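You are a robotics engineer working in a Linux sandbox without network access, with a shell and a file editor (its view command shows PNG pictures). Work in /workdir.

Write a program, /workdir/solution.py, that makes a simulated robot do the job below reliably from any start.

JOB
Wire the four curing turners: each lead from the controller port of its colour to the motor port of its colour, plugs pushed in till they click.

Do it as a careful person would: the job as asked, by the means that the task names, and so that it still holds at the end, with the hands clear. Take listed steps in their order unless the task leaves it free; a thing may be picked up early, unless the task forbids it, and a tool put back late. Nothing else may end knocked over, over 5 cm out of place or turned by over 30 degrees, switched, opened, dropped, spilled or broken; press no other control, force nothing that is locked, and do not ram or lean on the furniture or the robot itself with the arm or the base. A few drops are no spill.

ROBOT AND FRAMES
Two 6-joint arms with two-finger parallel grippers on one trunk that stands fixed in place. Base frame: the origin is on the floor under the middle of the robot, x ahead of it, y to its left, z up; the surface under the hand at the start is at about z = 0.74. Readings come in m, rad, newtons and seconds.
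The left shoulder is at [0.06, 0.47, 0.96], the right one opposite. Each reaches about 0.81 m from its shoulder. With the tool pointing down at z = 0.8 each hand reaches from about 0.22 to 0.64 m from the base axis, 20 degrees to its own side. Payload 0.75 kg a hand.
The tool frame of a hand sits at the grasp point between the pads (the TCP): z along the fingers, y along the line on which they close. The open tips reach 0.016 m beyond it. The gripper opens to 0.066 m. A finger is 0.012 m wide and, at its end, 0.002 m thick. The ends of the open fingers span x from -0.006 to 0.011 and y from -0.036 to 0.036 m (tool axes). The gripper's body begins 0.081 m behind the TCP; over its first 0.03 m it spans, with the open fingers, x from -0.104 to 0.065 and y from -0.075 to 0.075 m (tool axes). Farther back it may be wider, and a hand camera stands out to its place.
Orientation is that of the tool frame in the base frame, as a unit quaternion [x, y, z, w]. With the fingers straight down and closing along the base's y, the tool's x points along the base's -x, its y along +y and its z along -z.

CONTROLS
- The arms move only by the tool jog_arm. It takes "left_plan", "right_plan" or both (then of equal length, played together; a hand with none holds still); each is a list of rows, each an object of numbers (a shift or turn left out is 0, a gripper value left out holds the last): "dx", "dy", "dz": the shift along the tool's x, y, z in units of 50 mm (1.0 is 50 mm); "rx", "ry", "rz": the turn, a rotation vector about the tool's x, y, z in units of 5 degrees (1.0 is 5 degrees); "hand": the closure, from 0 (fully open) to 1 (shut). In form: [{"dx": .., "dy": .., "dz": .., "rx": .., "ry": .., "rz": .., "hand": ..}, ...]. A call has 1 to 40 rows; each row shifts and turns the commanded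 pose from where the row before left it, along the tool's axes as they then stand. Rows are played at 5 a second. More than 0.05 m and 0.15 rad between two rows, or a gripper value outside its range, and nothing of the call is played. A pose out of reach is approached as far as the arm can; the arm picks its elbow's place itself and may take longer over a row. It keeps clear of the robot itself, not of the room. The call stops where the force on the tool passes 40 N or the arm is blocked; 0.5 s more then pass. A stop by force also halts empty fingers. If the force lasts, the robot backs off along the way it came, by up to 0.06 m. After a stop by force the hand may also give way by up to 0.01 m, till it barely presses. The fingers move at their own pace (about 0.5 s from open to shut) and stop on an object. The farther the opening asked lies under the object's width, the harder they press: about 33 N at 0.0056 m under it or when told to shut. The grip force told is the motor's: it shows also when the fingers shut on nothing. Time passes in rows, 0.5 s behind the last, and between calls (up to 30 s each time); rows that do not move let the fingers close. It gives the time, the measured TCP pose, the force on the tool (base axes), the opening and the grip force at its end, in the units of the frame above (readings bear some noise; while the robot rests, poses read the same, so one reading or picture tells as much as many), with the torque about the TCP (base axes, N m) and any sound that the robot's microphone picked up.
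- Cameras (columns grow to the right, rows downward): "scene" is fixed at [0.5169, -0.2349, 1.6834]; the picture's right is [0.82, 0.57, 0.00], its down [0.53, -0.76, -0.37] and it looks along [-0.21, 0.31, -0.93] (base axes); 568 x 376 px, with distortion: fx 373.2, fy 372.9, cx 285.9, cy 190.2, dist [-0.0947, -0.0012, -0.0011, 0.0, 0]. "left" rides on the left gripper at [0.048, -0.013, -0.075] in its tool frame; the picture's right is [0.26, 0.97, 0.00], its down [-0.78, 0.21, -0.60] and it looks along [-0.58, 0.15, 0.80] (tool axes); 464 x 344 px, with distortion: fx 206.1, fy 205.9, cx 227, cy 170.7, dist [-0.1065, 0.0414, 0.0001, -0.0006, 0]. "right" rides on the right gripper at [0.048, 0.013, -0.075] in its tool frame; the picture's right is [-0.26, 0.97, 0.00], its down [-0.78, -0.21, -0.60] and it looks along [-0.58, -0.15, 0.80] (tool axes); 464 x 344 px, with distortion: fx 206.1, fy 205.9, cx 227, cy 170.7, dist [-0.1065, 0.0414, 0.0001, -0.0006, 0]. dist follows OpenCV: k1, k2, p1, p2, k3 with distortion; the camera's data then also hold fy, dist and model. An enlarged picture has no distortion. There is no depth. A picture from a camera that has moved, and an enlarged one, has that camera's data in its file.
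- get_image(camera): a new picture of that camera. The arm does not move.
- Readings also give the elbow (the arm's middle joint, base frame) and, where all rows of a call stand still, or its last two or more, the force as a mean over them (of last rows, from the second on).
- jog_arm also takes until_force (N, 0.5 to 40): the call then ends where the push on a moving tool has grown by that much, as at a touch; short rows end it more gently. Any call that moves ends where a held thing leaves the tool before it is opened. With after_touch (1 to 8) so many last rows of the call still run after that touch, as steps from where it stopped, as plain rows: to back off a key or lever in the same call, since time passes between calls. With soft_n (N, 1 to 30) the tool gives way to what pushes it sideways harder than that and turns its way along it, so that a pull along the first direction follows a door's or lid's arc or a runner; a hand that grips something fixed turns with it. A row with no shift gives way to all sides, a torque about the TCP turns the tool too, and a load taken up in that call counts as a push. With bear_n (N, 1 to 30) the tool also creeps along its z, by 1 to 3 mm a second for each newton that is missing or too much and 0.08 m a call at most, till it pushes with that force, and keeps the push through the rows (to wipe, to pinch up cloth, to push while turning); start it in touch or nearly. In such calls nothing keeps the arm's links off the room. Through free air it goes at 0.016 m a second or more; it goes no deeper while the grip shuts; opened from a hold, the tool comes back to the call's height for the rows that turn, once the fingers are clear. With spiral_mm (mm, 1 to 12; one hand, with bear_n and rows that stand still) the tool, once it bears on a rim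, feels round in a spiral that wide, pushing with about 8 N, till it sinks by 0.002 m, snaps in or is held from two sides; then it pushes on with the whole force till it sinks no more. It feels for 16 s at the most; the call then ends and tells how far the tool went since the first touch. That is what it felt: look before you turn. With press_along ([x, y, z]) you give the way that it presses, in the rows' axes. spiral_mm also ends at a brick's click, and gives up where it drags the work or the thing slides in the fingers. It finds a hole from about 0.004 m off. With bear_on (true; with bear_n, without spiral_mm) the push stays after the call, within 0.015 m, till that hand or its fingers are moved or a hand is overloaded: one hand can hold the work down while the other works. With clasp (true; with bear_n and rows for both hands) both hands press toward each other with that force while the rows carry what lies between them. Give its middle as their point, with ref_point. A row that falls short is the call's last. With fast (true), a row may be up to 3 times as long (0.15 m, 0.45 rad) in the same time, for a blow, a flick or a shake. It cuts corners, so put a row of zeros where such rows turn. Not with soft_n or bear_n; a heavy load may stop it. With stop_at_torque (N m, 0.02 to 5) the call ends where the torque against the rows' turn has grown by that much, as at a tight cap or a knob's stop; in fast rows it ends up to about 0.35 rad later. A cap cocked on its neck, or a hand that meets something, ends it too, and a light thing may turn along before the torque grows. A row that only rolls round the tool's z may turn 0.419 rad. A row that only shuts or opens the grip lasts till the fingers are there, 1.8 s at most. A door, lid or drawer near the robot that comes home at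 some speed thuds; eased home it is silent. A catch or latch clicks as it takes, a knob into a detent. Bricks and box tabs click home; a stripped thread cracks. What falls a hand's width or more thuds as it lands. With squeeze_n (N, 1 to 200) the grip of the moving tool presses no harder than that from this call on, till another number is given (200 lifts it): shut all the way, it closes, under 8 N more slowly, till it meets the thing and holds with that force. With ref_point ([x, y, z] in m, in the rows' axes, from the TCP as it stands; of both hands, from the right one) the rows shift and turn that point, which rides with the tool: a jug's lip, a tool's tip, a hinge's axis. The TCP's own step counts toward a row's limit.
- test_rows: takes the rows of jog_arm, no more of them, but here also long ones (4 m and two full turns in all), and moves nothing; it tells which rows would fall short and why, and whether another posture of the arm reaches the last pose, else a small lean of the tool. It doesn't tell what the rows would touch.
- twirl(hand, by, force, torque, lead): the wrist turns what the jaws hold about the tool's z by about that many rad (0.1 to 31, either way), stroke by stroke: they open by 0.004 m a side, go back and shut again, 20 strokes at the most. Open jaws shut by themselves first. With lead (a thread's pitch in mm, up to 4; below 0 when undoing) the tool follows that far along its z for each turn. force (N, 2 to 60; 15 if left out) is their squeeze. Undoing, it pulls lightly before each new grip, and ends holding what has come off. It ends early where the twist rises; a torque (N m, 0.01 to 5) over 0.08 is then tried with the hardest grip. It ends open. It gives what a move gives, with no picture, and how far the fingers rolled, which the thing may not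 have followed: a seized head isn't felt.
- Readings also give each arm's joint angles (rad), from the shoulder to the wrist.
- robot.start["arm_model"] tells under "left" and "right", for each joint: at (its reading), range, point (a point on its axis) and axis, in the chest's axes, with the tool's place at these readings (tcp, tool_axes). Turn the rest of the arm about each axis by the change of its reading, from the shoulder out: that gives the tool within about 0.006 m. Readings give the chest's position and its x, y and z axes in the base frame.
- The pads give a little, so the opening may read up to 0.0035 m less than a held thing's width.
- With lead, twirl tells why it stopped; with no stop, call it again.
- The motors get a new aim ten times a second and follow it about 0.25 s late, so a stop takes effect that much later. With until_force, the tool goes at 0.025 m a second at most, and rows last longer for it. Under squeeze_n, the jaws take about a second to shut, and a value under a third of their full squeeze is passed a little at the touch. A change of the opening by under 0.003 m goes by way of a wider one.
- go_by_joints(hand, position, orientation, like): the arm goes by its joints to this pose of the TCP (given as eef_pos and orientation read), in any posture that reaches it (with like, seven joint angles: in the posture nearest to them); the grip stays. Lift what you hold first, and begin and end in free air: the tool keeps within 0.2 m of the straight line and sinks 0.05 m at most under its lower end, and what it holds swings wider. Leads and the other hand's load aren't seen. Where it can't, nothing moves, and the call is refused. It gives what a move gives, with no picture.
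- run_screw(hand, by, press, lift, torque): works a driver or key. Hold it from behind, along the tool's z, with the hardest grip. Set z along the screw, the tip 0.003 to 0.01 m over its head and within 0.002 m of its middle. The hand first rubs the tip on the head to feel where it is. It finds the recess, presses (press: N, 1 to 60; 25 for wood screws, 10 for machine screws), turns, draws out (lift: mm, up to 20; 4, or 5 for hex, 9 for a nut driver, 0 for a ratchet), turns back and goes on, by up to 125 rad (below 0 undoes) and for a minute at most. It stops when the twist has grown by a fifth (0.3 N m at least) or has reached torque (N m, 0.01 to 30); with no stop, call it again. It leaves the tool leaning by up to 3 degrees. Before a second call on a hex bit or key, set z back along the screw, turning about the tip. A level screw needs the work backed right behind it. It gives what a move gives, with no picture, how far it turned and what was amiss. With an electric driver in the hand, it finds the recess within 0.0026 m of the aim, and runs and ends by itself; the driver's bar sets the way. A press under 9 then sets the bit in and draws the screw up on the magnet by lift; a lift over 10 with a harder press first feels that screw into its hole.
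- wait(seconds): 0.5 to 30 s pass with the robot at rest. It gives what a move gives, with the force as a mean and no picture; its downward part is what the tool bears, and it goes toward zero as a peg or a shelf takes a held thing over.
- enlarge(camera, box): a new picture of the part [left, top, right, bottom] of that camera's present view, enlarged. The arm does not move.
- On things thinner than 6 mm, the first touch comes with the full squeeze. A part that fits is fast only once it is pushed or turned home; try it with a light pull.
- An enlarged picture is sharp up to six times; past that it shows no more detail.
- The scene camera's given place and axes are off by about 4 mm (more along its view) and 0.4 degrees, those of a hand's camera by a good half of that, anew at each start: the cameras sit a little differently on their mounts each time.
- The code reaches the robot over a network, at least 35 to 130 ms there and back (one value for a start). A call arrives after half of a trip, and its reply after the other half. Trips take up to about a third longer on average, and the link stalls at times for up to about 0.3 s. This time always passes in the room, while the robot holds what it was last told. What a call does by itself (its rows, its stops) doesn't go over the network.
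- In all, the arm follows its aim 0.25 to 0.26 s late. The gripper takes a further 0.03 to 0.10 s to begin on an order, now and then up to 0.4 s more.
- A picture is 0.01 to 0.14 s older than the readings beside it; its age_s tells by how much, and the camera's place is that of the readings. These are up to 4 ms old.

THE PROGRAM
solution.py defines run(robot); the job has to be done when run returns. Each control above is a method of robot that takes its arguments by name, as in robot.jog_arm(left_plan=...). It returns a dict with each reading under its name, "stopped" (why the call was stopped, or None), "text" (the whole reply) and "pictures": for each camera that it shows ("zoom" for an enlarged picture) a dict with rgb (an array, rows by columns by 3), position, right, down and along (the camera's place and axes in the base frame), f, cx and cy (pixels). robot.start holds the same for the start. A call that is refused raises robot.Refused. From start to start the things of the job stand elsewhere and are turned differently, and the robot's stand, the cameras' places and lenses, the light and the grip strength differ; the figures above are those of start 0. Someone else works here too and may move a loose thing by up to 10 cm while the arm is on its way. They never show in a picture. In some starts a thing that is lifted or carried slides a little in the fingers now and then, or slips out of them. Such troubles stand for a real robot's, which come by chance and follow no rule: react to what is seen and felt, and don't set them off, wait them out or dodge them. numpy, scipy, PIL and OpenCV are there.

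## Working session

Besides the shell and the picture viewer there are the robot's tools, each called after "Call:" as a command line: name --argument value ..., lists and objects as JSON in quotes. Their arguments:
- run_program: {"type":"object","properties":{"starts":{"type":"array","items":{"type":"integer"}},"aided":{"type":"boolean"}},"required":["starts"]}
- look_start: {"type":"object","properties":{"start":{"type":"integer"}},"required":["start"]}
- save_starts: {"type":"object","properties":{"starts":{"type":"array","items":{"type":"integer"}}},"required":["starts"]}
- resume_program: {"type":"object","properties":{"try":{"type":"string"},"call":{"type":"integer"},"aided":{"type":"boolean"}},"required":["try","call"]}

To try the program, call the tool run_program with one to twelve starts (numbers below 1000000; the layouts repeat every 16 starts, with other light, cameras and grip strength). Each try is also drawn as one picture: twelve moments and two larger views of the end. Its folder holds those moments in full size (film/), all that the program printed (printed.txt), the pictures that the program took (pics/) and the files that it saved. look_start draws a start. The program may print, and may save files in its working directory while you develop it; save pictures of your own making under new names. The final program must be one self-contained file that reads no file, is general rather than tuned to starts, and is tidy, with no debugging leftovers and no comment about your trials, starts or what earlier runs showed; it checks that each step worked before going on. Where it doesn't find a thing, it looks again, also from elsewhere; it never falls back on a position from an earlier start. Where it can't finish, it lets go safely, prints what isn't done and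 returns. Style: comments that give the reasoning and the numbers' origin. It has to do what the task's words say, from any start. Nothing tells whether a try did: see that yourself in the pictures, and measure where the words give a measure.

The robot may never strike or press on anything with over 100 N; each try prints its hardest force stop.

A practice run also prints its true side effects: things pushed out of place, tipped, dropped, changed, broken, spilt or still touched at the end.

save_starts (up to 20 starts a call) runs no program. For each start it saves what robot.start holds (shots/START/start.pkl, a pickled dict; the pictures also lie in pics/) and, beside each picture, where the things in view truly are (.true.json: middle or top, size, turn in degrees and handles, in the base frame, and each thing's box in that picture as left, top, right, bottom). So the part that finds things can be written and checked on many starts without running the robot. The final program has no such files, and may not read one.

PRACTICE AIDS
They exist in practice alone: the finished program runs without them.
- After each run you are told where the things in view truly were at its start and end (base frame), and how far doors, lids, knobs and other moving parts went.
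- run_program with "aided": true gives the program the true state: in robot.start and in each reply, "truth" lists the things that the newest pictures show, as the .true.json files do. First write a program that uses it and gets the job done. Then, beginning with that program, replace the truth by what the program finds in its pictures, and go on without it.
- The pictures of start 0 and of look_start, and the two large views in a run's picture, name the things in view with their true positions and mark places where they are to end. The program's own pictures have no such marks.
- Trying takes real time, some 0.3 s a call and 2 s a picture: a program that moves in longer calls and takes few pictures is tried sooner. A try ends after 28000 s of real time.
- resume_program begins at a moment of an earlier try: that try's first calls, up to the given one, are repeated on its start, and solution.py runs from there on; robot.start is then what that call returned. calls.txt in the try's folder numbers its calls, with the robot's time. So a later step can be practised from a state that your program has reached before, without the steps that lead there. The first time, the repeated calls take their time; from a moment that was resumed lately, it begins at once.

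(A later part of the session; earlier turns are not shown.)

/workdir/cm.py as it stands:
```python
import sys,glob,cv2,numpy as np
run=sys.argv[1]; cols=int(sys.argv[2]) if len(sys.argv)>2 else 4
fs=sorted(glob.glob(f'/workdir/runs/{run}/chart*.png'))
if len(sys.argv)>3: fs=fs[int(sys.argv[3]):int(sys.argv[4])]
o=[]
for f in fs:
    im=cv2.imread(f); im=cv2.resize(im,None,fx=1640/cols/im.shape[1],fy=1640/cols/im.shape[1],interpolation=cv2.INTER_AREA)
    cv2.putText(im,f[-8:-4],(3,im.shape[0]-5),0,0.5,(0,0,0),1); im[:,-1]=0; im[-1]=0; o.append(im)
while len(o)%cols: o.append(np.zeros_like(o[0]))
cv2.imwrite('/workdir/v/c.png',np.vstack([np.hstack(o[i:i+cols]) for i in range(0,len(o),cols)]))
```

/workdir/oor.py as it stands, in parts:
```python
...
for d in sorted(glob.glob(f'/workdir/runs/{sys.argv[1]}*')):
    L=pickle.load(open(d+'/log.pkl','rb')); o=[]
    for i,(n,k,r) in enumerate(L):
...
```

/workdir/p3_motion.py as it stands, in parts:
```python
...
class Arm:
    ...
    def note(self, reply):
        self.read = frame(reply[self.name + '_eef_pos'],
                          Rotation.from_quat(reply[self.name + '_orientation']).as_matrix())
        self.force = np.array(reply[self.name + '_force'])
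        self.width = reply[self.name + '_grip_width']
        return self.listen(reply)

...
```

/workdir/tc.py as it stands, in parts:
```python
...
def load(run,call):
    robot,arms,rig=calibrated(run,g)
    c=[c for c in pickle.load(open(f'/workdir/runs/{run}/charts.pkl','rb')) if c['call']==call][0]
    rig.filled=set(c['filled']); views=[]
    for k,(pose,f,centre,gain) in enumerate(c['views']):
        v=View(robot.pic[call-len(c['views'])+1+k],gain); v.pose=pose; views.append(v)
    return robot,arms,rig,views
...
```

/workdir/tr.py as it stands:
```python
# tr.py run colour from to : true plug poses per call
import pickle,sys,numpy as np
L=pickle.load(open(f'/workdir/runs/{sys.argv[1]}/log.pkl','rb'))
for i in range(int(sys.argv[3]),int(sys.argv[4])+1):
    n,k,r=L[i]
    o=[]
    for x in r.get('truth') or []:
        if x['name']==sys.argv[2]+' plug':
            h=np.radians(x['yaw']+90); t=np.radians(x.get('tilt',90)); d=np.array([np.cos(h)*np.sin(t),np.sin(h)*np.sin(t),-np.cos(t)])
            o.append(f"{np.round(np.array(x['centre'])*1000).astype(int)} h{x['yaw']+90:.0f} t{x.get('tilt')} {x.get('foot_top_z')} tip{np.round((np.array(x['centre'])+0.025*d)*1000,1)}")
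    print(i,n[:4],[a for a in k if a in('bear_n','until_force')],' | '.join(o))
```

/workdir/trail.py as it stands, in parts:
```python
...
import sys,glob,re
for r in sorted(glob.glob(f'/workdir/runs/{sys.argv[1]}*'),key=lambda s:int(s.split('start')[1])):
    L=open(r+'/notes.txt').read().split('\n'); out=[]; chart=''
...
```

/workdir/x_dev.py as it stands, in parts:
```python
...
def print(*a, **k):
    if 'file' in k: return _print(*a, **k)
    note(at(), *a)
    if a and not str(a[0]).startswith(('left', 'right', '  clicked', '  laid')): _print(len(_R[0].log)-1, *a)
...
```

Call:
run_program --starts '[96,100,111,97,98,102,107,109,101,103,105,108]' --aided true

```text
start 96: the program ran to its end; ended at 577 s after 411 calls; force stops 0; side effects: none; picture: runs/022_start96/film.png
truly, at the start (base frame, m): green lead middle [0.37, 0.199, 0.744]; green plug middle [0.47, 0.241, 0.747], turned -85.0 degrees; green plug middle [0.476, 0.175, 0.747], turned -86.0 degrees; blue lead middle [0.341, 0.121, 0.744]; blue plug middle [0.45, 0.125, 0.748], turned -106.0 degrees; blue plug middle [0.432, 0.061, 0.747], turned -106.0 degrees; yellow lead middle [0.306, -0.048, 0.743]; yellow plug middle [0.413, -0.031, 0.747], turned -99.0 degrees; yellow plug middle [0.403, -0.097, 0.747], turned -99.0 degrees; red lead middle [0.296, -0.219, 0.743]; red plug middle [0.384, -0.155, 0.747], turned -72.0 degrees; red plug middle [0.405, -0.218, 0.747], turned -72.0 degrees
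truly, at the end (base frame, m): green lead middle [0.415, -0.095, 0.779]; green plug middle [0.505, -0.22, 0.78], turned -90.0 degrees; green plug middle [0.505, 0.005, 0.779], turned 90.0 degrees; blue lead middle [0.403, -0.085, 0.758]; blue plug middle [0.504, -0.035, 0.78], turned -89.0 degrees; blue plug middle [0.505, -0.13, 0.78], turned -90.0 degrees; yellow lead middle [0.416, 0.158, 0.758]; yellow plug middle [0.505, 0.27, 0.78], turned -90.0 degrees; yellow plug middle [0.505, 0.045, 0.78], turned -89.0 degrees; red lead middle [0.403, 0.133, 0.759]; red plug middle [0.505, 0.18, 0.78], turned -90.0 degrees; red plug middle [0.505, 0.085, 0.779], turned -90.0 degrees
157   lifting its lead clear
411 all four leads are wired

start 100: the program ran to its end; ended at 611 s after 438 calls; force stops 0; side effects: none; picture: runs/022_start100/film.png
truly, at the start (base frame, m): green lead middle [0.324, 0.243, 0.744]; green plug middle [0.411, 0.312, 0.747], turned -70.0 degrees; green plug middle [0.431, 0.248, 0.747], turned -69.0 degrees; blue lead middle [0.346, 0.147, 0.744]; blue plug middle [0.454, 0.162, 0.747], turned -99.0 degrees; blue plug middle [0.443, 0.097, 0.747], turned -100.0 degrees; yellow lead middle [0.319, 0.005, 0.743]; yellow plug middle [0.422, 0.04, 0.747], turned -89.0 degrees; yellow plug middle [0.423, -0.026, 0.747], turned -89.0 degrees; red lead middle [0.262, -0.112, 0.743]; red plug middle [0.37, -0.097, 0.747], turned -100.0 degrees; red plug middle [0.358, -0.162, 0.747], turned -100.0 degrees
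truly, at the end (base frame, m): green lead middle [0.417, -0.049, 0.771]; green plug middle [0.505, -0.17, 0.78], turned -90.0 degrees; green plug middle [0.504, 0.055, 0.781], turned -178.0 degrees; blue lead middle [0.404, -0.03, 0.757]; blue plug middle [0.505, 0.015, 0.78], turned -90.0 degrees; blue plug middle [0.505, -0.08, 0.78], turned -90.0 degrees; yellow lead middle [0.416, 0.209, 0.758]; yellow plug middle [0.505, 0.32, 0.78], turned -90.0 degrees; yellow plug middle [0.505, 0.095, 0.78], turned -90.0 degrees; red lead middle [0.403, 0.184, 0.758]; red plug middle [0.505, 0.23, 0.78], turned -90.0 degrees; red plug middle [0.504, 0.135, 0.779], turned -90.0 degrees
155   lifting its lead clear
208   the green plug is not where it was seen
418 the red plug stands out of the controller by 2.6 mm
438 all four leads are wired

start 111: the program ran to its end; ended at 582 s after 419 calls; force stops 0; side effects: none; picture: runs/022_start111/film.png
truly, at the start (base frame, m): green lead middle [0.295, 0.231, 0.745]; green plug middle [0.404, 0.255, 0.747], turned -94.0 degrees; green plug middle [0.393, 0.191, 0.747], turned -96.0 degrees; blue lead middle [0.293, 0.12, 0.744]; blue plug middle [0.402, 0.111, 0.747], turned -114.0 degrees; blue plug middle [0.377, 0.049, 0.747], turned -112.0 degrees; yellow lead middle [0.365, -0.006, 0.75]; yellow plug middle [0.465, 0.037, 0.747], turned -84.0 degrees; yellow plug middle [0.473, -0.028, 0.747], turned -84.0 degrees; red lead middle [0.356, -0.053, 0.743]; red plug middle [0.464, -0.072, 0.747], turned -118.0 degrees; red plug middle [0.433, -0.13, 0.747], turned -118.0 degrees
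truly, at the end (base frame, m): green lead middle [0.415, -0.096, 0.781]; green plug middle [0.505, -0.22, 0.78], turned -90.0 degrees; green plug middle [0.504, 0.005, 0.781], turned 90.0 degrees; blue lead middle [0.403, -0.083, 0.757]; blue plug middle [0.505, -0.035, 0.78], turned -89.0 degrees; blue plug middle [0.505, -0.13, 0.78], turned -90.0 degrees; yellow lead middle [0.414, 0.159, 0.762]; yellow plug middle [0.505, 0.27, 0.78], turned -90.0 degrees; yellow plug middle [0.505, 0.045, 0.78], turned -90.0 degrees; red lead middle [0.403, 0.133, 0.759]; red plug middle [0.505, 0.18, 0.78], turned -90.0 degrees; red plug middle [0.504, 0.085, 0.779], turned -89.0 degrees
137   lifting its lead clear
168   the green plug is not lined up with its hole
419 all four leads are wired

start 97: the program ran to its end; ended at 598 s after 445 calls; force stops 1, the hardest at 40 N; side effects: none; picture: runs/022_start97/film.png
truly, at the start (base frame, m): green lead middle [0.311, 0.212, 0.743]; green plug middle [0.376, 0.299, 0.747], turned -55.0 degrees; green plug middle [0.415, 0.245, 0.747], turned -56.0 degrees; blue lead middle [0.304, 0.166, 0.745]; blue plug middle [0.412, 0.177, 0.748], turned -100.0 degrees; blue plug middle [0.399, 0.114, 0.747], turned -101.0 degrees; yellow lead middle [0.319, -0.041, 0.743]; yellow plug middle [0.417, 0.006, 0.747], turned -82.0 degrees; yellow plug middle [0.426, -0.059, 0.747], turned -82.0 degrees; red lead middle [0.311, -0.193, 0.743]; red plug middle [0.415, -0.162, 0.747], turned -91.0 degrees; red plug middle [0.414, -0.228, 0.747], turned -91.0 degrees
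truly, at the end (base frame, m): green lead middle [0.363, -0.108, 0.763]; green plug middle [0.455, 0.005, 0.78], turned -89.0 degrees; green plug middle [0.455, -0.22, 0.78], turned -90.0 degrees; blue lead middle [0.353, -0.084, 0.757]; blue plug middle [0.454, -0.035, 0.779], turned -90.0 degrees; blue plug middle [0.455, -0.13, 0.78], turned -90.0 degrees; yellow lead middle [0.366, 0.159, 0.758]; yellow plug middle [0.455, 0.27, 0.78], turned -90.0 degrees; yellow plug middle [0.455, 0.045, 0.78], turned -90.0 degrees; red lead middle [0.353, 0.133, 0.758]; red plug middle [0.455, 0.18, 0.78], turned -90.0 degrees; red plug middle [0.455, 0.085, 0.78], turned -90.0 degrees
220   no click from the green plug
445 all four leads are wired

start 98: the program ran to its end; ended at 567 s after 432 calls; force stops 0; side effects: none; picture: runs/022_start98/film.png
truly, at the start (base frame, m): green lead middle [0.302, 0.301, 0.743]; green plug middle [0.4, 0.348, 0.747], turned -82.0 degrees; green plug middle [0.409, 0.282, 0.747], turned -82.0 degrees; blue lead middle [0.282, 0.133, 0.743]; blue plug middle [0.389, 0.152, 0.747], turned -97.0 degrees; blue plug middle [0.381, 0.087, 0.747], turned -97.0 degrees; yellow lead middle [0.3, -0.073, 0.743]; yellow plug middle [0.379, -0.002, 0.747], turned -60.0 degrees; yellow plug middle [0.412, -0.059, 0.747], turned -60.0 degrees; red lead middle [0.249, -0.189, 0.743]; red plug middle [0.337, -0.125, 0.747], turned -72.0 degrees; red plug middle [0.358, -0.188, 0.747], turned -72.0 degrees
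truly, at the end (base frame, m): green lead middle [0.363, -0.058, 0.764]; green plug middle [0.454, 0.055, 0.779], turned -90.0 degrees; green plug middle [0.455, -0.17, 0.78], turned -90.0 degrees; blue lead middle [0.353, -0.028, 0.758]; blue plug middle [0.455, 0.015, 0.779], turned -90.0 degrees; blue plug middle [0.455, -0.08, 0.78], turned -91.0 degrees; yellow lead middle [0.366, 0.212, 0.758]; yellow plug middle [0.455, 0.32, 0.78], turned -90.0 degrees; yellow plug middle [0.455, 0.095, 0.78], turned -90.0 degrees; red lead middle [0.353, 0.184, 0.758]; red plug middle [0.455, 0.23, 0.78], turned -90.0 degrees; red plug middle [0.455, 0.135, 0.78], turned -90.0 degrees
432 all four leads are wired

start 102: the program ran to its end; ended at 588 s after 433 calls; force stops 1, the hardest at 40 N; side effects: none; picture: runs/022_start102/film.png
truly, at the start (base frame, m): green lead middle [0.278, 0.116, 0.745]; green plug middle [0.374, 0.166, 0.747], turned -78.0 degrees; green plug middle [0.387, 0.103, 0.748], turned -84.0 degrees; blue lead middle [0.284, 0.041, 0.743]; blue plug middle [0.393, 0.04, 0.747], turned -107.0 degrees; blue plug middle [0.373, -0.022, 0.747], turned -107.0 degrees; yellow lead middle [0.292, -0.149, 0.743]; yellow plug middle [0.4, -0.134, 0.747], turned -100.0 degrees; yellow plug middle [0.389, -0.199, 0.747], turned -100.0 degrees; red lead middle [0.292, -0.346, 0.743]; red plug middle [0.398, -0.319, 0.747], turned -93.0 degrees; red plug middle [0.394, -0.385, 0.747], turned -93.0 degrees
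truly, at the end (base frame, m): green lead middle [0.363, -0.207, 0.763]; green plug middle [0.454, -0.095, 0.779], turned -90.0 degrees; green plug middle [0.455, -0.32, 0.78], turned -90.0 degrees; blue lead middle [0.353, -0.183, 0.758]; blue plug middle [0.455, -0.135, 0.78], turned -90.0 degrees; blue plug middle [0.455, -0.23, 0.78], turned -90.0 degrees; yellow lead middle [0.366, 0.059, 0.758]; yellow plug middle [0.455, 0.17, 0.78], turned -90.0 degrees; yellow plug middle [0.455, -0.055, 0.78], turned -90.0 degrees; red lead middle [0.353, 0.037, 0.758]; red plug middle [0.455, 0.08, 0.78], turned -90.0 degrees; red plug middle [0.455, -0.015, 0.779], turned -90.0 degrees
340   no click from the red plug
344   the red plug is not lined up with its hole
433 all four leads are wired

start 107: the program ran to its end; ended at 593 s after 433 calls; force stops 0; side effects: none; picture: runs/022_start107/film.png
truly, at the start (base frame, m): green lead middle [0.337, 0.224, 0.743]; green plug middle [0.405, 0.309, 0.747], turned -56.0 degrees; green plug middle [0.442, 0.254, 0.747], turned -56.0 degrees; blue lead middle [0.346, 0.052, 0.743]; blue plug middle [0.419, 0.134, 0.747], turned -60.0 degrees; blue plug middle [0.452, 0.077, 0.747], turned -61.0 degrees; yellow lead middle [0.34, -0.026, 0.744]; yellow plug middle [0.438, 0.023, 0.748], turned -81.0 degrees; yellow plug middle [0.447, -0.042, 0.747], turned -82.0 degrees; red lead middle [0.362, -0.248, 0.743]; red plug middle [0.431, -0.163, 0.747], turned -57.0 degrees; red plug middle [0.467, -0.219, 0.747], turned -57.0 degrees
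truly, at the end (base frame, m): green lead middle [0.414, -0.058, 0.762]; green plug middle [0.505, 0.055, 0.779], turned -90.0 degrees; green plug middle [0.505, -0.17, 0.78], turned -90.0 degrees; blue lead middle [0.403, -0.037, 0.757]; blue plug middle [0.504, 0.015, 0.779], turned -90.0 degrees; blue plug middle [0.505, -0.08, 0.78], turned -90.0 degrees; yellow lead middle [0.416, 0.209, 0.758]; yellow plug middle [0.505, 0.32, 0.78], turned -90.0 degrees; yellow plug middle [0.505, 0.095, 0.78], turned -90.0 degrees; red lead middle [0.403, 0.184, 0.758]; red plug middle [0.505, 0.23, 0.78], turned -90.0 degrees; red plug middle [0.504, 0.135, 0.779], turned -90.0 degrees
78   the blue plug is not lined up with its hole
433 all four leads are wired

start 109: the program ran to its end; ended at 658 s after 467 calls; force stops 0; side effects: none; picture: runs/022_start109/film.png
truly, at the start (base frame, m): green lead middle [0.352, 0.267, 0.743]; green plug middle [0.428, 0.345, 0.747], turned -62.0 degrees; green plug middle [0.459, 0.287, 0.747], turned -62.0 degrees; blue lead middle [0.318, 0.201, 0.745]; blue plug middle [0.423, 0.228, 0.747], turned -94.0 degrees; blue plug middle [0.42, 0.161, 0.747], turned -94.0 degrees; yellow lead middle [0.359, 0.115, 0.743]; yellow plug middle [0.467, 0.107, 0.747], turned -112.0 degrees; yellow plug middle [0.443, 0.046, 0.747], turned -111.0 degrees; red lead middle [0.365, -0.045, 0.743]; red plug middle [0.467, -0.006, 0.747], turned -87.0 degrees; red plug middle [0.47, -0.072, 0.747], turned -87.0 degrees
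truly, at the end (base frame, m): green lead middle [0.413, -0.058, 0.762]; green plug middle [0.504, 0.055, 0.779], turned -90.0 degrees; green plug middle [0.505, -0.17, 0.78], turned -90.0 degrees; blue lead middle [0.404, -0.037, 0.757]; blue plug middle [0.505, 0.015, 0.78], turned -90.0 degrees; blue plug middle [0.505, -0.08, 0.78], turned -90.0 degrees; yellow lead middle [0.416, 0.209, 0.758]; yellow plug middle [0.505, 0.32, 0.78], turned -90.0 degrees; yellow plug middle [0.505, 0.095, 0.78], turned -90.0 degrees; red lead middle [0.403, 0.185, 0.758]; red plug middle [0.505, 0.23, 0.78], turned -90.0 degrees; red plug middle [0.505, 0.135, 0.78], turned -90.0 degrees
229   a finger stopped 9 mm above the table
467 all four leads are wired

start 101: the program ran to its end; ended at 528 s after 396 calls; force stops 0; side effects: none; picture: runs/022_start101/film.png
truly, at the start (base frame, m): green lead middle [0.342, 0.074, 0.743]; green plug middle [0.424, 0.14, 0.747], turned -62.0 degrees; green plug middle [0.455, 0.082, 0.747], turned -62.0 degrees; blue lead middle [0.302, -0.032, 0.743]; blue plug middle [0.396, 0.025, 0.747], turned -77.0 degrees; blue plug middle [0.411, -0.04, 0.747], turned -76.0 degrees; yellow lead middle [0.283, -0.13, 0.744]; yellow plug middle [0.39, -0.11, 0.748], turned -95.0 degrees; yellow plug middle [0.382, -0.174, 0.747], turned -98.0 degrees; red lead middle [0.356, -0.303, 0.743]; red plug middle [0.459, -0.267, 0.747], turned -88.0 degrees; red plug middle [0.461, -0.333, 0.747], turned -88.0 degrees
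truly, at the end (base frame, m): green lead middle [0.414, -0.203, 0.764]; green plug middle [0.505, -0.095, 0.78], turned -90.0 degrees; green plug middle [0.505, -0.32, 0.78], turned -90.0 degrees; blue lead middle [0.403, -0.181, 0.758]; blue plug middle [0.505, -0.135, 0.78], turned -89.0 degrees; blue plug middle [0.505, -0.23, 0.78], turned -90.0 degrees; yellow lead middle [0.416, 0.059, 0.758]; yellow plug middle [0.505, 0.17, 0.78], turned -90.0 degrees; yellow plug middle [0.505, -0.055, 0.78], turned -90.0 degrees; red lead middle [0.403, 0.034, 0.758]; red plug middle [0.505, 0.08, 0.78], turned -90.0 degrees; red plug middle [0.505, -0.015, 0.78], turned -90.0 degrees
141   the green plug is not lined up with its hole
396 all four leads are wired

start 103: the program ran to its end; ended at 540 s after 381 calls; force stops 0; side effects: none; picture: runs/022_start103/film.png
truly, at the start (base frame, m): green lead middle [0.336, 0.237, 0.743]; green plug middle [0.44, 0.204, 0.747], turned -125.0 degrees; green plug middle [0.402, 0.15, 0.747], turned -125.0 degrees; blue lead middle [0.325, 0.044, 0.743]; blue plug middle [0.434, 0.037, 0.747], turned -111.0 degrees; blue plug middle [0.41, -0.024, 0.747], turned -111.0 degrees; yellow lead middle [0.313, -0.149, 0.743]; yellow plug middle [0.403, -0.099, 0.747], turned -70.0 degrees; yellow plug middle [0.426, -0.161, 0.747], turned -70.0 degrees; red lead middle [0.274, -0.248, 0.743]; red plug middle [0.373, -0.203, 0.747], turned -83.0 degrees; red plug middle [0.381, -0.268, 0.747], turned -83.0 degrees
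truly, at the end (base frame, m): green lead middle [0.414, -0.157, 0.764]; green plug middle [0.505, -0.045, 0.78], turned -90.0 degrees; green plug middle [0.505, -0.27, 0.78], turned -90.0 degrees; blue lead middle [0.403, -0.131, 0.758]; blue plug middle [0.505, -0.085, 0.78], turned -91.0 degrees; blue plug middle [0.505, -0.18, 0.78], turned -90.0 degrees; yellow lead middle [0.416, 0.111, 0.758]; yellow plug middle [0.505, 0.22, 0.78], turned -89.0 degrees; yellow plug middle [0.505, -0.005, 0.779], turned -90.0 degrees; red lead middle [0.403, 0.082, 0.759]; red plug middle [0.504, 0.13, 0.779], turned -90.0 degrees; red plug middle [0.505, 0.035, 0.78], turned -90.0 degrees
381 all four leads are wired

start 105: the program ran to its end; ended at 519 s after 386 calls; force stops 1, the hardest at 40 N; side effects: none; picture: runs/022_start105/film.png
truly, at the start (base frame, m): green lead middle [0.378, 0.209, 0.743]; green plug middle [0.457, 0.284, 0.747], turned -65.0 degrees; green plug middle [0.485, 0.224, 0.747], turned -65.0 degrees; blue lead middle [0.291, 0.037, 0.743]; blue plug middle [0.371, 0.112, 0.747], turned -65.0 degrees; blue plug middle [0.399, 0.052, 0.747], turned -64.0 degrees; yellow lead middle [0.367, -0.01, 0.746]; yellow plug middle [0.472, 0.031, 0.747], turned -88.0 degrees; yellow plug middle [0.474, -0.035, 0.747], turned -88.0 degrees; red lead middle [0.374, -0.257, 0.743]; red plug middle [0.471, -0.208, 0.747], turned -81.0 degrees; red plug middle [0.481, -0.273, 0.747], turned -81.0 degrees
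truly, at the end (base frame, m): green lead middle [0.414, -0.107, 0.764]; green plug middle [0.505, 0.005, 0.78], turned -90.0 degrees; green plug middle [0.505, -0.22, 0.78], turned -90.0 degrees; blue lead middle [0.403, -0.081, 0.758]; blue plug middle [0.504, -0.035, 0.779], turned -89.0 degrees; blue plug middle [0.505, -0.13, 0.78], turned -90.0 degrees; yellow lead middle [0.413, 0.157, 0.759]; yellow plug middle [0.505, 0.27, 0.78], turned -89.0 degrees; yellow plug middle [0.505, 0.045, 0.78], turned -90.0 degrees; red lead middle [0.403, 0.135, 0.758]; red plug middle [0.505, 0.18, 0.78], turned -90.0 degrees; red plug middle [0.504, 0.085, 0.779], turned -90.0 degrees
386 all four leads are wired

start 108: the program ran to its end; ended at 555 s after 396 calls; force stops 0; side effects: none; picture: runs/022_start108/film.png
truly, at the start (base frame, m): green lead middle [0.326, 0.368, 0.743]; green plug middle [0.435, 0.373, 0.747], turned -105.0 degrees; green plug middle [0.418, 0.309, 0.747], turned -105.0 degrees; blue lead middle [0.329, 0.177, 0.743]; blue plug middle [0.419, 0.229, 0.747], turned -74.0 degrees; blue plug middle [0.441, 0.172, 0.747], turned -82.0 degrees; yellow lead middle [0.323, 0.041, 0.743]; yellow plug middle [0.432, 0.062, 0.747], turned -94.0 degrees; yellow plug middle [0.421, -0.002, 0.747], turned -100.0 degrees; red lead middle [0.336, -0.074, 0.743]; red plug middle [0.445, -0.067, 0.747], turned -104.0 degrees; red plug middle [0.428, -0.13, 0.747], turned -105.0 degrees
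truly, at the end (base frame, m): green lead middle [0.413, -0.008, 0.765]; green plug middle [0.505, 0.105, 0.779], turned -90.0 degrees; green plug middle [0.505, -0.12, 0.78], turned -90.0 degrees; blue lead middle [0.403, 0.015, 0.759]; blue plug middle [0.505, 0.065, 0.78], turned -90.0 degrees; blue plug middle [0.505, -0.03, 0.78], turned -91.0 degrees; yellow lead middle [0.416, 0.259, 0.759]; yellow plug middle [0.504, 0.37, 0.781], turned -89.0 degrees; yellow plug middle [0.505, 0.145, 0.78], turned -90.0 degrees; red lead middle [0.403, 0.234, 0.759]; red plug middle [0.505, 0.28, 0.78], turned -90.0 degrees; red plug middle [0.505, 0.185, 0.78], turned -90.0 degrees
396 all four leads are wired
```

```bash
cd /workdir; cp solution.py old/sol022_dev.py; mkdir -p old/022; cp p[1-6]_*.py old/022/
cat > mvs.sh <<'E'
for r in /workdir/runs/$1_*; do echo -n "$(basename $r): "; grep "hand takes" $r/notes.txt | awk '{printf "%s%s%s ", substr($3,1,1), toupper(substr($7,1,1)), ($9=="aside"?"a":substr($11,1,1))}' | cut -c1-130; done
E
bash mvs.sh 022; python3 tr.py 022_start96 green 400 411 | tail -2; python3 cm.py 022_start96 4 3 11; cp v/c.png v/c1.png; python3 cm.py 022_start100 4 3 11;  cp v/c.png v/c2.png; python3 cm.py 022_start111 4 3 11; python3 -c "
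import cv2,numpy as np
cv2.imwrite('v/c.png',np.vstack([cv2.imread(f'v/{n}.png') for n in ('c1','c2','c')]))"
```

```text
022_start100: rRa rYa lBm rBm lBc lGm rGm lGc lGc rYm lYm lYc rRm lRm lRc 
022_start101: rRa rYa rBm rBc rGm rGm rGc rYm lYm rYc rRm lRm rRc 
022_start102: rRa rYa rBm rBc rGm rGm rGc rYm lYm rYc rYc rRm lRm rRc 
022_start103: rRa rYa rBm rBc lGm rGm rGc rYm lYm lYc rRm lRm lRc 
022_start105: rRa rYa rBm rBc lGm rGm rGc rYm lYm lYc rRm lRm lRc 
022_start107: rRa rYa rBm rBm lBc lGm rGm lGc lGc rYm lYm lYc rRm lRm lRc 
022_start108: rRa rYa lBm lBc lGm rGm lGc rYm lYm lYc rRm lRm lRc 
022_start109: rRa lYa rYa lBm rBm lBc lGm rGm lGc lGc lGc rYm lYm lYc rRm lRm lRc 
022_start111: rRa rYa rBm lBc lGm rGm rGm rGc rYm lYm lYc rRm lRm lRc 
022_start96: rRa rYa lBm rBm lBc lGm rGm rGc rYm lYm lYc rRm lRm lRc 
022_start97: rRa rYa lBm rBm rBc lGm rGm rGc rYm lYm lYc rRm lRm lRm lRc 
022_start98: rRa rYa lBm lBc lGm rGm lGc lGc rYm lYm lYc rRm lRm lRm lRc 
410 enla [] [ 505 -220  780] h0 t90 [0.772, 0.788] tip[ 530. -220.  780.] | [505   5 779] h180 t92 [0.769, 0.79] tip[480.    5.  779.9]
411 jog_ [] [ 505 -220  780] h0 t90 [0.772, 0.788] tip[ 530. -220.  780.] | [505   5 779] h180 t92 [0.769, 0.79] tip[480.    5.  779.9]
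```

View /workdir/v/c.png

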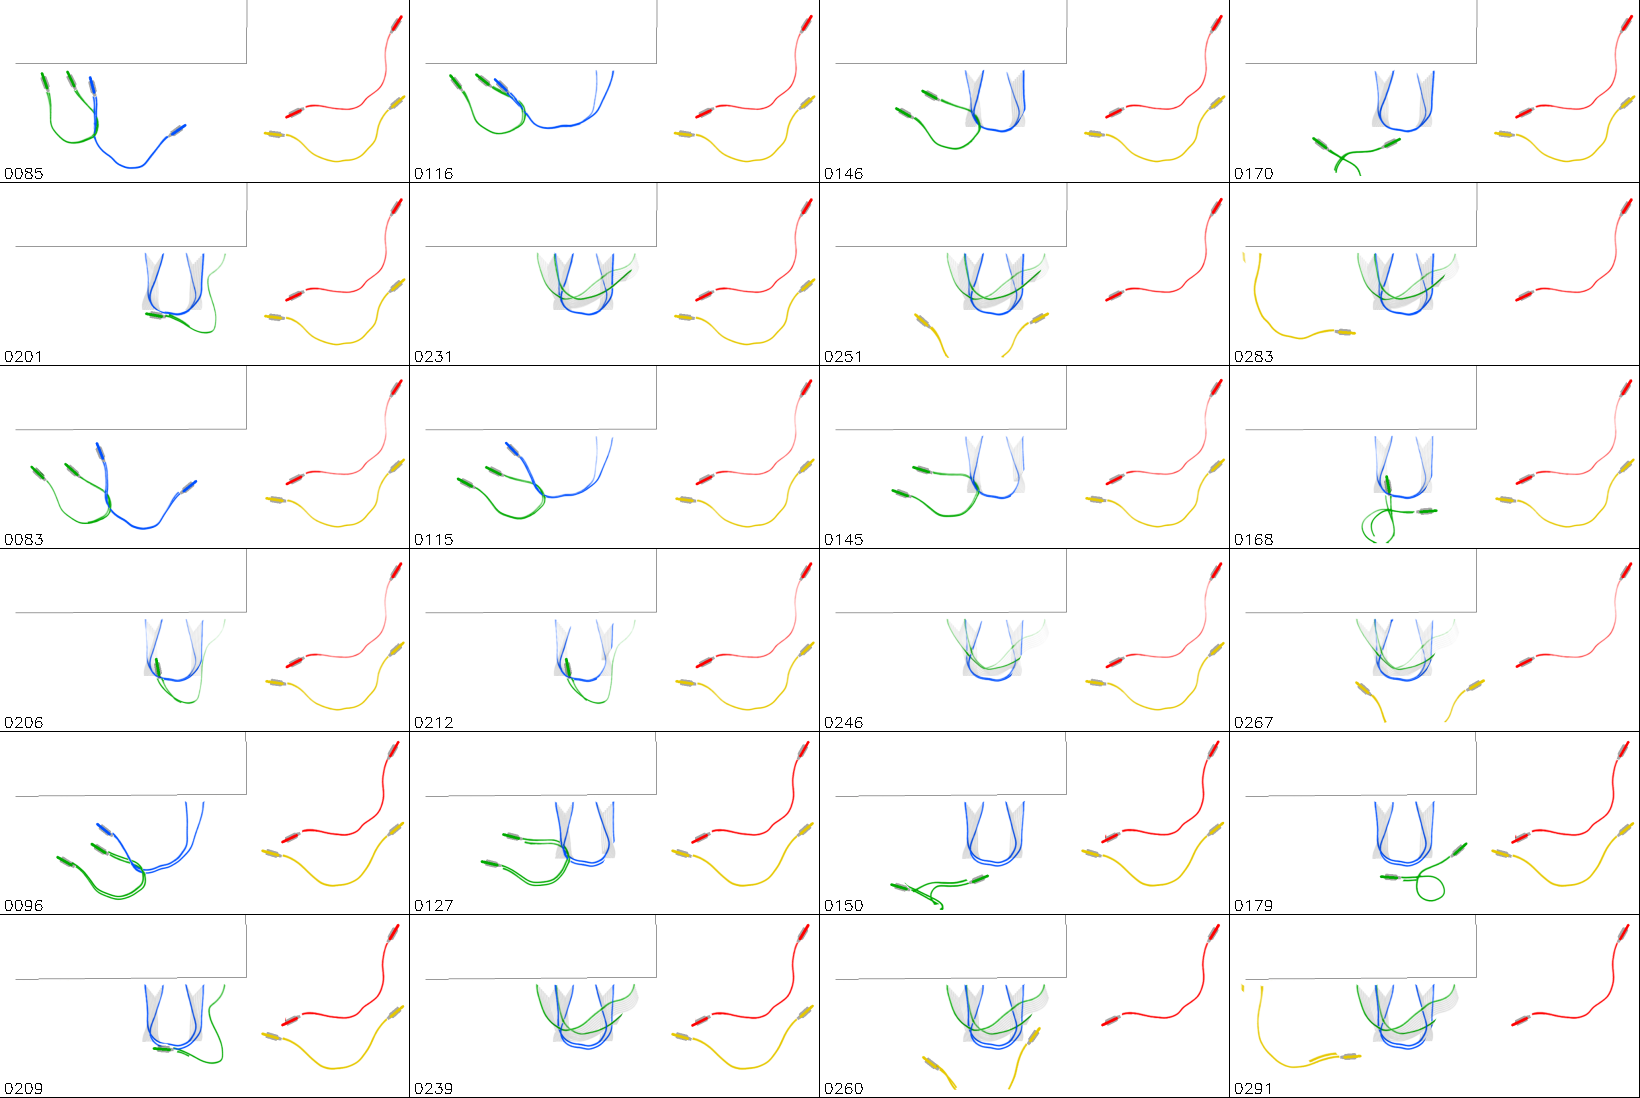

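```bash
cd /workdir; cat > ex.sh <<'E'
# ex.sh run from to : notes between two calls
awk -v a=$2 -v b=$3 '{ if (match($0,/\[[0-9]+/)) { n=substr($0,RSTART+1,RLENGTH-1)+0; if (n>=a && n<=b) print substr($0,1,230) } }' /workdir/runs/$1/notes.txt | sed 's/^ *//; s/  */ /g'
E
echo 107; bash ex.sh 022_start107 64 85; echo 101; bash ex.sh 022_start101 122 147; echo 111; bash ex.sh 022_start111 150 170; echo 102; bash ex.sh 022_start102 312 346; echo 97; bash ex.sh 022_start97 198 240
```

```text
107
[65 p26] chart b -104,57,3 h30 1.00; b -71,1,2 h30 1.00
[65 p26] grasp planned 1.0 cable 0.0 share 1.00 at 449,71,747 h28 -> 0.9 cable 0.0 open 0.028 roll 12 at 436,66,750 h29
[70 p26] feel_down above -2.5 off [-3.5 -1.3]
[73 p27] in hand [ 8.5 2.2 -0.3] pitch 1 fit True share 0.89 width 0.0142
[74 p27] pick [ 8.5 2.2 -0.3] pitch 1 fit True width 0.0142
[78 p28] sight plug 0.98 moved [ 1.4 -0.4 -1.4] -3 port 0.61 0.52 moved [-0.3 1.2 0.4] tip [-33.8 -4.3 -4.5] [ 0. -2. 0.]
[78 p28] the blue plug is not lined up with its hole
[83 p28] feel_down above 1.3 off [ 0.4 -2. ]
[85 p28] laid down at -145,-155,0 h-50
101
[124 p41] chart g -63,158,1 h28 1.00; g -94,216,1 h28 1.00; r -112,-413,-1 h110 1.00; r 90,-669,-0 h-30 1.00; y -195,-374,-0 h82 1.00; y -101,-674,-0 h-48 1.00
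[124 p41] right hand takes the green plug to the motor
[126 p42] chart g -97,212,2 h28 0.99; g -66,155,1 h28 0.99
[126 p42] grasp planned 1.1 cable 0.0 share 1.00 at 456,78,748 h28 -> 1.1 cable 0.0 open 0.028 roll 12 at 445,71,748 h28
[131 p42] feel_down above -1.3 off [-2. -3.]
[134 p43] in hand [ 9.2 -0.5 -2.5] pitch -4 fit True share 0.91 width 0.0137
[135 p43] pick [ 9.2 -0.5 -2.5] pitch -4 fit True width 0.0136
[139 p44] sight plug 0.98 moved [ 0.6 0.2 -0.1] -3 port 0.59 0.46 moved [-0.6 2.3 1. ] tip [-38.7 -4.9 -3.5] [-0. -2. 0.]
[141 p45] sight plug 0.98 moved [ 0.3 -0. -0.4] -1 port 0.70 0.93 moved [-0.1 0.1 0. ] tip [-23.2 0.4 -1. ] [ 0. -1. 0.]
[141 p45] the green plug is not lined up with its hole
[146 p45] feel_down above 2.5 off [-0.8 2. ]
111
[150 p46] chart g -230,129,-1 h73 1.00; g -212,-67,-1 h-69 0.96; y -149,-353,1 h73 1.00; r -110,-402,0 h116 0.99; r 107,-659,-0 h-30 1.00; y -91,-663,-0 h-50 1.00
[150 p46] right hand takes the green plug to the motor
[152 p47] chart g -212,-66,0 h-69 1.00
[152 p47] grasp planned 0.0 cable 0.0 share 0.96 at 310,-42,746 h-68 -> 0.0 cable 0.0 open 0.028 roll 0 at 308,-37,748 h-68
[158 p47] feel_down above 2.3 off [1.1 1.6]
[161 p48] in hand [ 0.9 -2.1 -2.8] pitch 0 fit True share 1.00 width 0.014
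[162 p48] pick [ 0.9 -2.1 -2.8] pitch 0 fit True width 0.014
[166 p49] sight plug 0.98 moved [-0.1 0.1 0.3] 1 port 0.66 0.78 moved [-1.8 -1.6 -0.9] tip [-37.4 -1.4 -3.9] [-0. 1. -1.]
[168 p50] sight plug 0.98 moved [ 0.3 -0.1 -0.3] -1 port 0.68 0.81 moved [-0.3 0.1 0.1] tip [-21.8 -0.2 -0. ] [-0. -1. -0.]
[168 p50] the green plug is not lined up with its hole
102
[312 p86] clicked into the controller
[316 p89] chart r -108,-407,-1 h111 0.93; r 96,-665,-1 h-33 1.00
[316 p89] right hand takes the red plug to the motor
[318 p90] chart r -102,-403,-1 h113 1.00
[318 p90] grasp planned 0.0 cable 0.0 share 0.93 at 359,-481,746 h111 -> 0.0 cable 0.0 open 0.028 roll 0 at 367,-480,747 h114
[322 p90] feel_down above 1.8 off [ 0.1 -0.3]
[325 p91] in hand [-1.7 -1.9 -0.8] pitch 0 fit True share 1.00 width 0.0139
[326 p91] pick [-1.7 -1.9 -0.8] pitch 0 fit True width 0.0139
[330 p92] sight plug 0.98 moved [-0. 0. -0.3] 1 port 0.36 0.24 moved [-0.9 2.1 -0.4] tip [-38.5 -4.6 -6.7] [23. 2. 0.]
[332 p93] sight plug 0.98 moved [-0.2 0. 0.2] -0 port 0.48 0.77 moved [ 0.1 -0.2 -0.2] tip [-22.7 -0.5 -0.8] [24. -0. -0.]
[334 p94] sight plug 1.00 moved [ 0.1 -0.1 -0. ] -0 port 0.50 0.72 moved [-0.3 0.2 0.1] tip [-10. 0.6 0.1] [24. -0. -1.]
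[337 p94] before push [-2.6 1.1 0.6] [24. -0. -0.] stretch 0.559 [ -9.8 -14.8 3. ]
[340] ['the right tool went since the first touch: [0.0023, 0.0013, -0.0008]']
[340 p94] after push [ 1.3 8. -3.5] [23. 4. 6.] [-19.1 -2.6 -4.8] 0.0139 calls ..s False
[340 p94] no click from the red plug
[344 p95] sight plug 0.94 moved [-1.4 0.2 -2.4] 28 port 0.59 0.78 moved [-0.2 -0.1 -0. ] tip [-35.4 5.6 1.3] [25. 26. 7.]
[344 p95] the red plug is not lined up with its hole
97
[201 p60] feel_down above -0.0 off [-0.2 1.7]
[204 p61] in hand [-1.4 -2.2 0.7] pitch 2 fit True share 0.98 width 0.014
[205 p61] pick [-1.4 -2.2 0.7] pitch 2 fit True width 0.014
[209 p62] sight plug 1.00 moved [ 0.2 0. -0. ] 0 port 0.45 0.12 moved [-1.1 0.9 -2.6] tip [-36.1 -6.1 -2.8] [ 9. 1. -1.]
[211 p63] sight plug 1.00 moved [ 0.3 -0.2 -0.3] -1 port 0.61 0.80 moved [-0.3 0.3 -0.1] tip [-21.7 1. 1.2] [ 9. -1. -0.]
[213 p64] sight plug 1.00 moved [-0.3 0. 0.4] 1 port 0.59 0.85 moved [-0.5 0.2 -0.1] tip [-10.8 -0.8 -0.4] [ 9. 1. -0.]
[215 p64] before push [-3.9 0.1 -0.1] [ 9. 1. -0.] stretch 0.537 [-8.3 -9.8 2.4]
[218] ['the right tool went since the first touch: [0.0051, -0.0011, -0.0028]', 'stopped in row 3 (right hand): it sank and bears again, or is held from two sides; the commanded pose is now t']
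[220] ['stopped in row 3 (right hand): the force on the tool passed its limit at 40 N (the readings are from after the']
[220 p64] after push [ 5.8 1.6 -4.8] [7. 5. 2.] [-0.1 -0.6 2.4] 0.0139 calls ..s.. False
[220 p64] no click from the green plug
[224 p65] sight plug 0.98 moved [-0.8 -0.2 -0.2] -14 port 0.66 0.87 moved [ 0.6 -0.2 0.3] tip [-38.3 1.4 15.1] [ 10. -15. -2.]
[226 p66] sight plug 0.98 moved [ 0.1 0. -0.2] 2 port 0.61 0.83 moved [-1.6 1. -0.4] tip [-19.4 -1.1 0.1] [ 9. 2. -0.]
[228 p67] sight plug 1.00 moved [-0.2 0. 0.3] 1 port 0.68 0.74 moved [ 0.4 -0.2 -0.2] tip [-14. 2.1 0.5] [9. 2. 0.]
[230 p67] before push [-4.5 0.1 0.3] [9. 2. 0.] stretch 0.559 [-7.9 -8.5 2.1]
[233] ['heard: snap']
[234 p67] after push [ 8.7 -0.2 -0.2] [10. 1. 0.] [4.9 5.8 3.6] 0.0139 calls ..!. True
[236 p67] clicked into the controller
[240 p70] chart r -110,-399,-1 h109 0.92; r 92,-660,-0 h-33 0.95; y -184,-358,-1 h82 1.00; y -102,-660,-1 h-48 1.00
[240 p70] right hand takes the yellow plug to the motor
```

```bash
cd /workdir; python3 tr.py 022_start102 red 334 341; python3 tr.py 022_start97 green 213 221; grep -h "after push" runs/022_*/notes.txt | sed 's/.*calls //' | sort | uniq -c | sort -rn; grep -h " pick " runs/022_*/notes.txt | sed 's/.*pick \[//; s/\]//' | awk '{print int($3+10.5)-10}' | sort -n | uniq -c | tr '\n' ';'; echo;  grep -h " pick " runs/015_*/notes.txt | sed 's/.*pick \[//; s/\]//' | awk '{print int($3+10.5)-10}' | sort -n | uniq -c | tr '\n' ';'; echo; grep -h "inspect" runs/022_*/notes.txt | awk '{print $7}' | sort -n | uniq -c | tr '\n' ';'
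```

```text
334 enla [] [435  81 780] h0 t90 [0.77, 0.789] tip[460.  81. 780.] | [ 287 -119  747] h-77 t90 [0.74, 0.755] tip[ 292.6 -143.4  747. ]
335 jog_ [] [437  81 779] h0 t90 [0.769, 0.789] tip[462.  81. 779.] | [ 287 -119  747] h-77 t90 [0.74, 0.755] tip[ 292.6 -143.4  747. ]
336 jog_ [] [441  79 778] h0 t90 [0.768, 0.788] tip[466.  79. 778.] | [ 287 -119  747] h-77 t90 [0.74, 0.755] tip[ 292.6 -143.4  747. ]
337 jog_ [] [443  82 780] h0 t90 [0.77, 0.789] tip[468.  82. 780.] | [ 287 -119  747] h-77 t90 [0.74, 0.755] tip[ 292.6 -143.4  747. ]
338 jog_ [] [445  83 779] h0 t90 [0.769, 0.789] tip[470.  83. 779.] | [ 287 -119  747] h-78 t90 [0.74, 0.755] tip[ 292.2 -143.5  747. ]
339 jog_ [] [445  83 778] h1 t90 [0.768, 0.788] tip[470.   83.4 778. ] | [ 287 -119  747] h-78 t90 [0.74, 0.755] tip[ 292.2 -143.5  747. ]
340 jog_ ['bear_n'] [446  86 777] h6 t93 [0.766, 0.788] tip[470.8  88.6 778.3] | [ 287 -119  747] h-79 t90 [0.74, 0.755] tip[ 291.8 -143.5  747. ]
341 jog_ [] [450  78 779] h5 t93 [0.768, 0.79] tip[474.9  80.2 780.3] | [ 287 -119  747] h-79 t90 [0.74, 0.755] tip[ 291.8 -143.5  747. ]
213 enla [] [435   4 778] h0 t91 [0.769, 0.787] tip[460.    4.  778.4] | [ 455 -220  780] h0 t90 [0.772, 0.788] tip[ 480. -220.  780.]
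214 jog_ [] [438   6 779] h1 t91 [0.77, 0.788] tip[463.    6.4 779.4] | [ 455 -220  780] h0 t90 [0.772, 0.788] tip[ 480. -220.  780.]
215 jog_ [] [442   5 778] h0 t91 [0.769, 0.787] tip[467.    5.  778.4] | [ 455 -220  780] h0 t90 [0.772, 0.788] tip[ 480. -220.  780.]
216 jog_ [] [446   6 778] h0 t92 [0.768, 0.787] tip[471.    6.  778.9] | [ 455 -220  780] h0 t90 [0.772, 0.788] tip[ 480. -220.  780.]
217 jog_ [] [446   6 778] h0 t92 [0.768, 0.787] tip[471.    6.  778.9] | [ 455 -220  780] h0 t90 [0.772, 0.788] tip[ 480. -220.  780.]
218 jog_ ['bear_n'] [450   5 775] h1 t101 [0.762, 0.788] tip[474.5   5.4 779.8] | [ 455 -220  780] h0 t90 [0.772, 0.788] tip[ 480. -220.  780.]
219 jog_ [] [450   5 776] h1 t100 [0.763, 0.789] tip[474.6   5.4 780.3] | [ 455 -220  780] h0 t90 [0.772, 0.788] tip[ 480. -220.  780.]
220 jog_ [] [451   5 776] h1 t100 [0.763, 0.789] tip[475.6   5.4 780.3] | [ 455 -220  780] h0 t90 [0.772, 0.788] tip[ 480. -220.  780.]
221 jog_ [] [432   5 769] h2 t100 [0.756, 0.781] tip[456.6   5.9 773.3] | [ 455 -220  780] h0 t90 [0.772, 0.788] tip[ 480. -220.  780.]
     68 ..!. True
     22 .!. True
      4 ..s True
      2 ..! True
      1 ..s.. False
      1 ..s False
      1 -5;      1 -4;      1 -3;      4 -2;     13 -1;     33 0;     32 1;     24 2;     25 3;     15 4;     12 5;      6 6;      2 7;      1 8;
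      1 -9;      1 -6;      4 -4;      3 -3;      5 -2;      7 -1;     31 0;     52 1;     37 2;     24 3;     12 4;     14 5;      4 6;      6 7;      2 8;
      2 -0.2;      4 -0.1;      6 -0.0;      7 0.0;     15 0.1;     19 0.2;      8 0.3;     11 0.4;      7 0.5;      5 0.6;      4 0.7;      3 0.8;      2 0.9;      2 1.0;      1 1.4;      1 2.6;
```

```bash
cd /workdir; cat > trouble.py <<'E'
# trouble.py RUNPREFIX: plugs that jump while both hands are open and high; sights that show a big slide
import pickle,sys,glob,re,numpy as np
for r in sorted(glob.glob(f'/workdir/runs/{sys.argv[1]}*')):
    L=pickle.load(open(r+'/log.pkl','rb')); last=None
    for i,(n,k,rep) in enumerate(L):
        t=rep.get('truth')
        if not t: continue
        now={}
        for x in t:
            if x['name'].endswith('plug'): now.setdefault(x['name'],[]).append(np.array(x['centre']))
        free=all(rep.get(h+'_grip_width',0.066)>0.021 and rep.get(h+'_eef_pos',[0,0,1])[2]>0.8 for h in('left','right'))
        if last and free and last[1] and n=='jog_arm':
            for c,ps in now.items():
                if len(ps)==2 and len(last[0].get(c,[]))==2:
                    d=max(min(np.linalg.norm(p-q) for q in last[0][c]) for p in ps)
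                    if d>0.012: print(r[-12:],i,c,round(d,3))
        if n=='jog_arm': last=(now,free)
    for l in open(r+'/notes.txt'):
        m=re.search(r'sight plug \S+ moved \[([^\]]*)\] (\S+)',l)
        if m and (np.abs(np.array(m.group(1).split(),float)).max()>3 or abs(float(m.group(2)))>10): print(r[-12:],re.sub(' +',' ',l[:90]).strip())
E
python3 trouble.py 022; python3 trouble.py 015 | head -40
```

```text
022_start102 [344 p95] sight plug 0.94 moved [-1.4 0.2 -2.4] 28 port 0.59 0.78 moved [-0.2 -0.1 -0
/022_start97 [224 p65] sight plug 0.98 moved [-0.8 -0.2 -0.2] -14 port 0.66 0.87 moved [ 0.6 -0.2
s/015_start1 376 green plug 0.037
/015_start11 [186 p56] sight plug 0.98 moved [-1.8 -0.1 1.6] -13 port 0.52 0.80 moved [0.1 0.4 0.2
/015_start11 [387 p108] sight plug 0.94 moved [-3.1 0. 2.6] -12 port 0.61 0.38 moved [-0.4 0.1
/015_start11 [424 p117] sight plug 0.98 moved [-3.8 0. 2.7] -19 port 0.55 0.49 moved [-0.2 -0.1
/015_start15 1387 blue plug 0.015
/015_start15 [234 p66] sight plug 0.96 moved [-2.7 -0.2 0.5] -20 port 0.70 0.97 moved [0.3 0.1 0.4
/015_start15 [339 p92] sight plug 0.96 moved [-2.1 -0. 1.5] -11 port 0.57 0.67 moved [0.1 0.4 0.5
/015_start15 [351 p95] sight plug 1.00 moved [-2.6 -0.1 1. ] -16 port 0.68 1.04 moved [0.3 0. 0.4
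/015_start15 [388 p104] sight plug 0.98 moved [-4.1 -0.1 1. ] -11 port 0.61 0.67 moved [0.6 0.2 0.
/015_start15 [439 p116] sight plug 1.00 moved [-5.2 0. 1.2] -18 port 0.55 0.69 moved [0.1 0.2 0.
/015_start15 [485 p126] sight plug 0.98 moved [-2.8 -0.1 1.3] -16 port 0.61 0.67 moved [-0.1 0.5
/015_start15 [554 p141] sight plug 0.94 moved [-2.6 0.1 1.6] -14 port 0.66 0.00 moved [0. 0. 0.]
/015_start15 [565 p144] sight plug 1.00 moved [-3.9 -0.2 1.7] -21 port 0.64 0.71 moved [-0.5 0.1
/015_start15 [614 p154] sight plug 1.00 moved [-5.2 -0.1 1.9] -25 port 0.59 0.70 moved [-0.2 0.
/015_start15 [654 p163] sight plug 0.98 moved [-4.8 -0.2 -3.3] -35 port 0.61 0.68 moved [0.7 0. 0.
/015_start15 [691 p172] sight plug 1.00 moved [-2.3 -0.1 0.2] -17 port 0.64 0.59 moved [-0. 0.5
/015_start15 [762 p189] sight plug 1.00 moved [-2. -0.2 0. ] -11 port 0.61 0.69 moved [-0.5 0.1
/015_start15 [834 p206] sight plug 0.98 moved [-6.4 0. 2.5] -21 port 0.61 0.12 moved [ 0.3 -0.
/015_start15 [940 p232] sight plug 0.98 moved [-4.5 -0.2 -0.7] -31 port 0.68 0.42 moved [-0.1 0.3
/015_start15 [976 p241] sight plug 0.98 moved [-3.1 -0.1 0.3] -11 port 0.61 0.68 moved [-0.4 0.4
/015_start15 [987 p244] sight plug 1.00 moved [-0.7 -0.2 -1.1] -12 port 0.64 0.81 moved [-0.4 0.1
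/015_start15 [1031 p255] sight plug 1.00 moved [-1.7 -0.1 -0.2] -15 port 0.61 0.28 moved [-0.1 -0.1
/015_start15 [1090 p268] sight plug 1.00 moved [-2.4 -0. -0. ] -18 port 0.64 0.72 moved [-0.1 -0.
/015_start15 [1328 p332] sight plug 0.98 moved [-1.6 -0.5 -4.9] 10 port 0.59 0.65 moved [-0.9 -1.9
/015_start15 [1416 p360] sight plug 0.98 moved [-6. -0.1 3.9] -19 port 0.73 0.68 moved [0.1 0.1 0
/015_start15 [1475 p374] sight plug 0.96 moved [-2.3 -0.1 0.9] -14 port 0.70 0.96 moved [-0. 0.1
/015_start15 [1513 p383] sight plug 0.98 moved [-1.1 -0.1 0.8] -11 port 0.66 0.69 moved [0.1 0.4 0
/015_start15 [1524 p386] sight plug 0.98 moved [-1.6 -0.1 0.6] -12 port 0.75 0.95 moved [-0.5 -0.2
s/015_start2 [90 p31] sight plug 0.90 moved [-3.1 -0.4 3.9] -6 port 0.73 0.95 moved [ 0.5 -0.1 -0.
```

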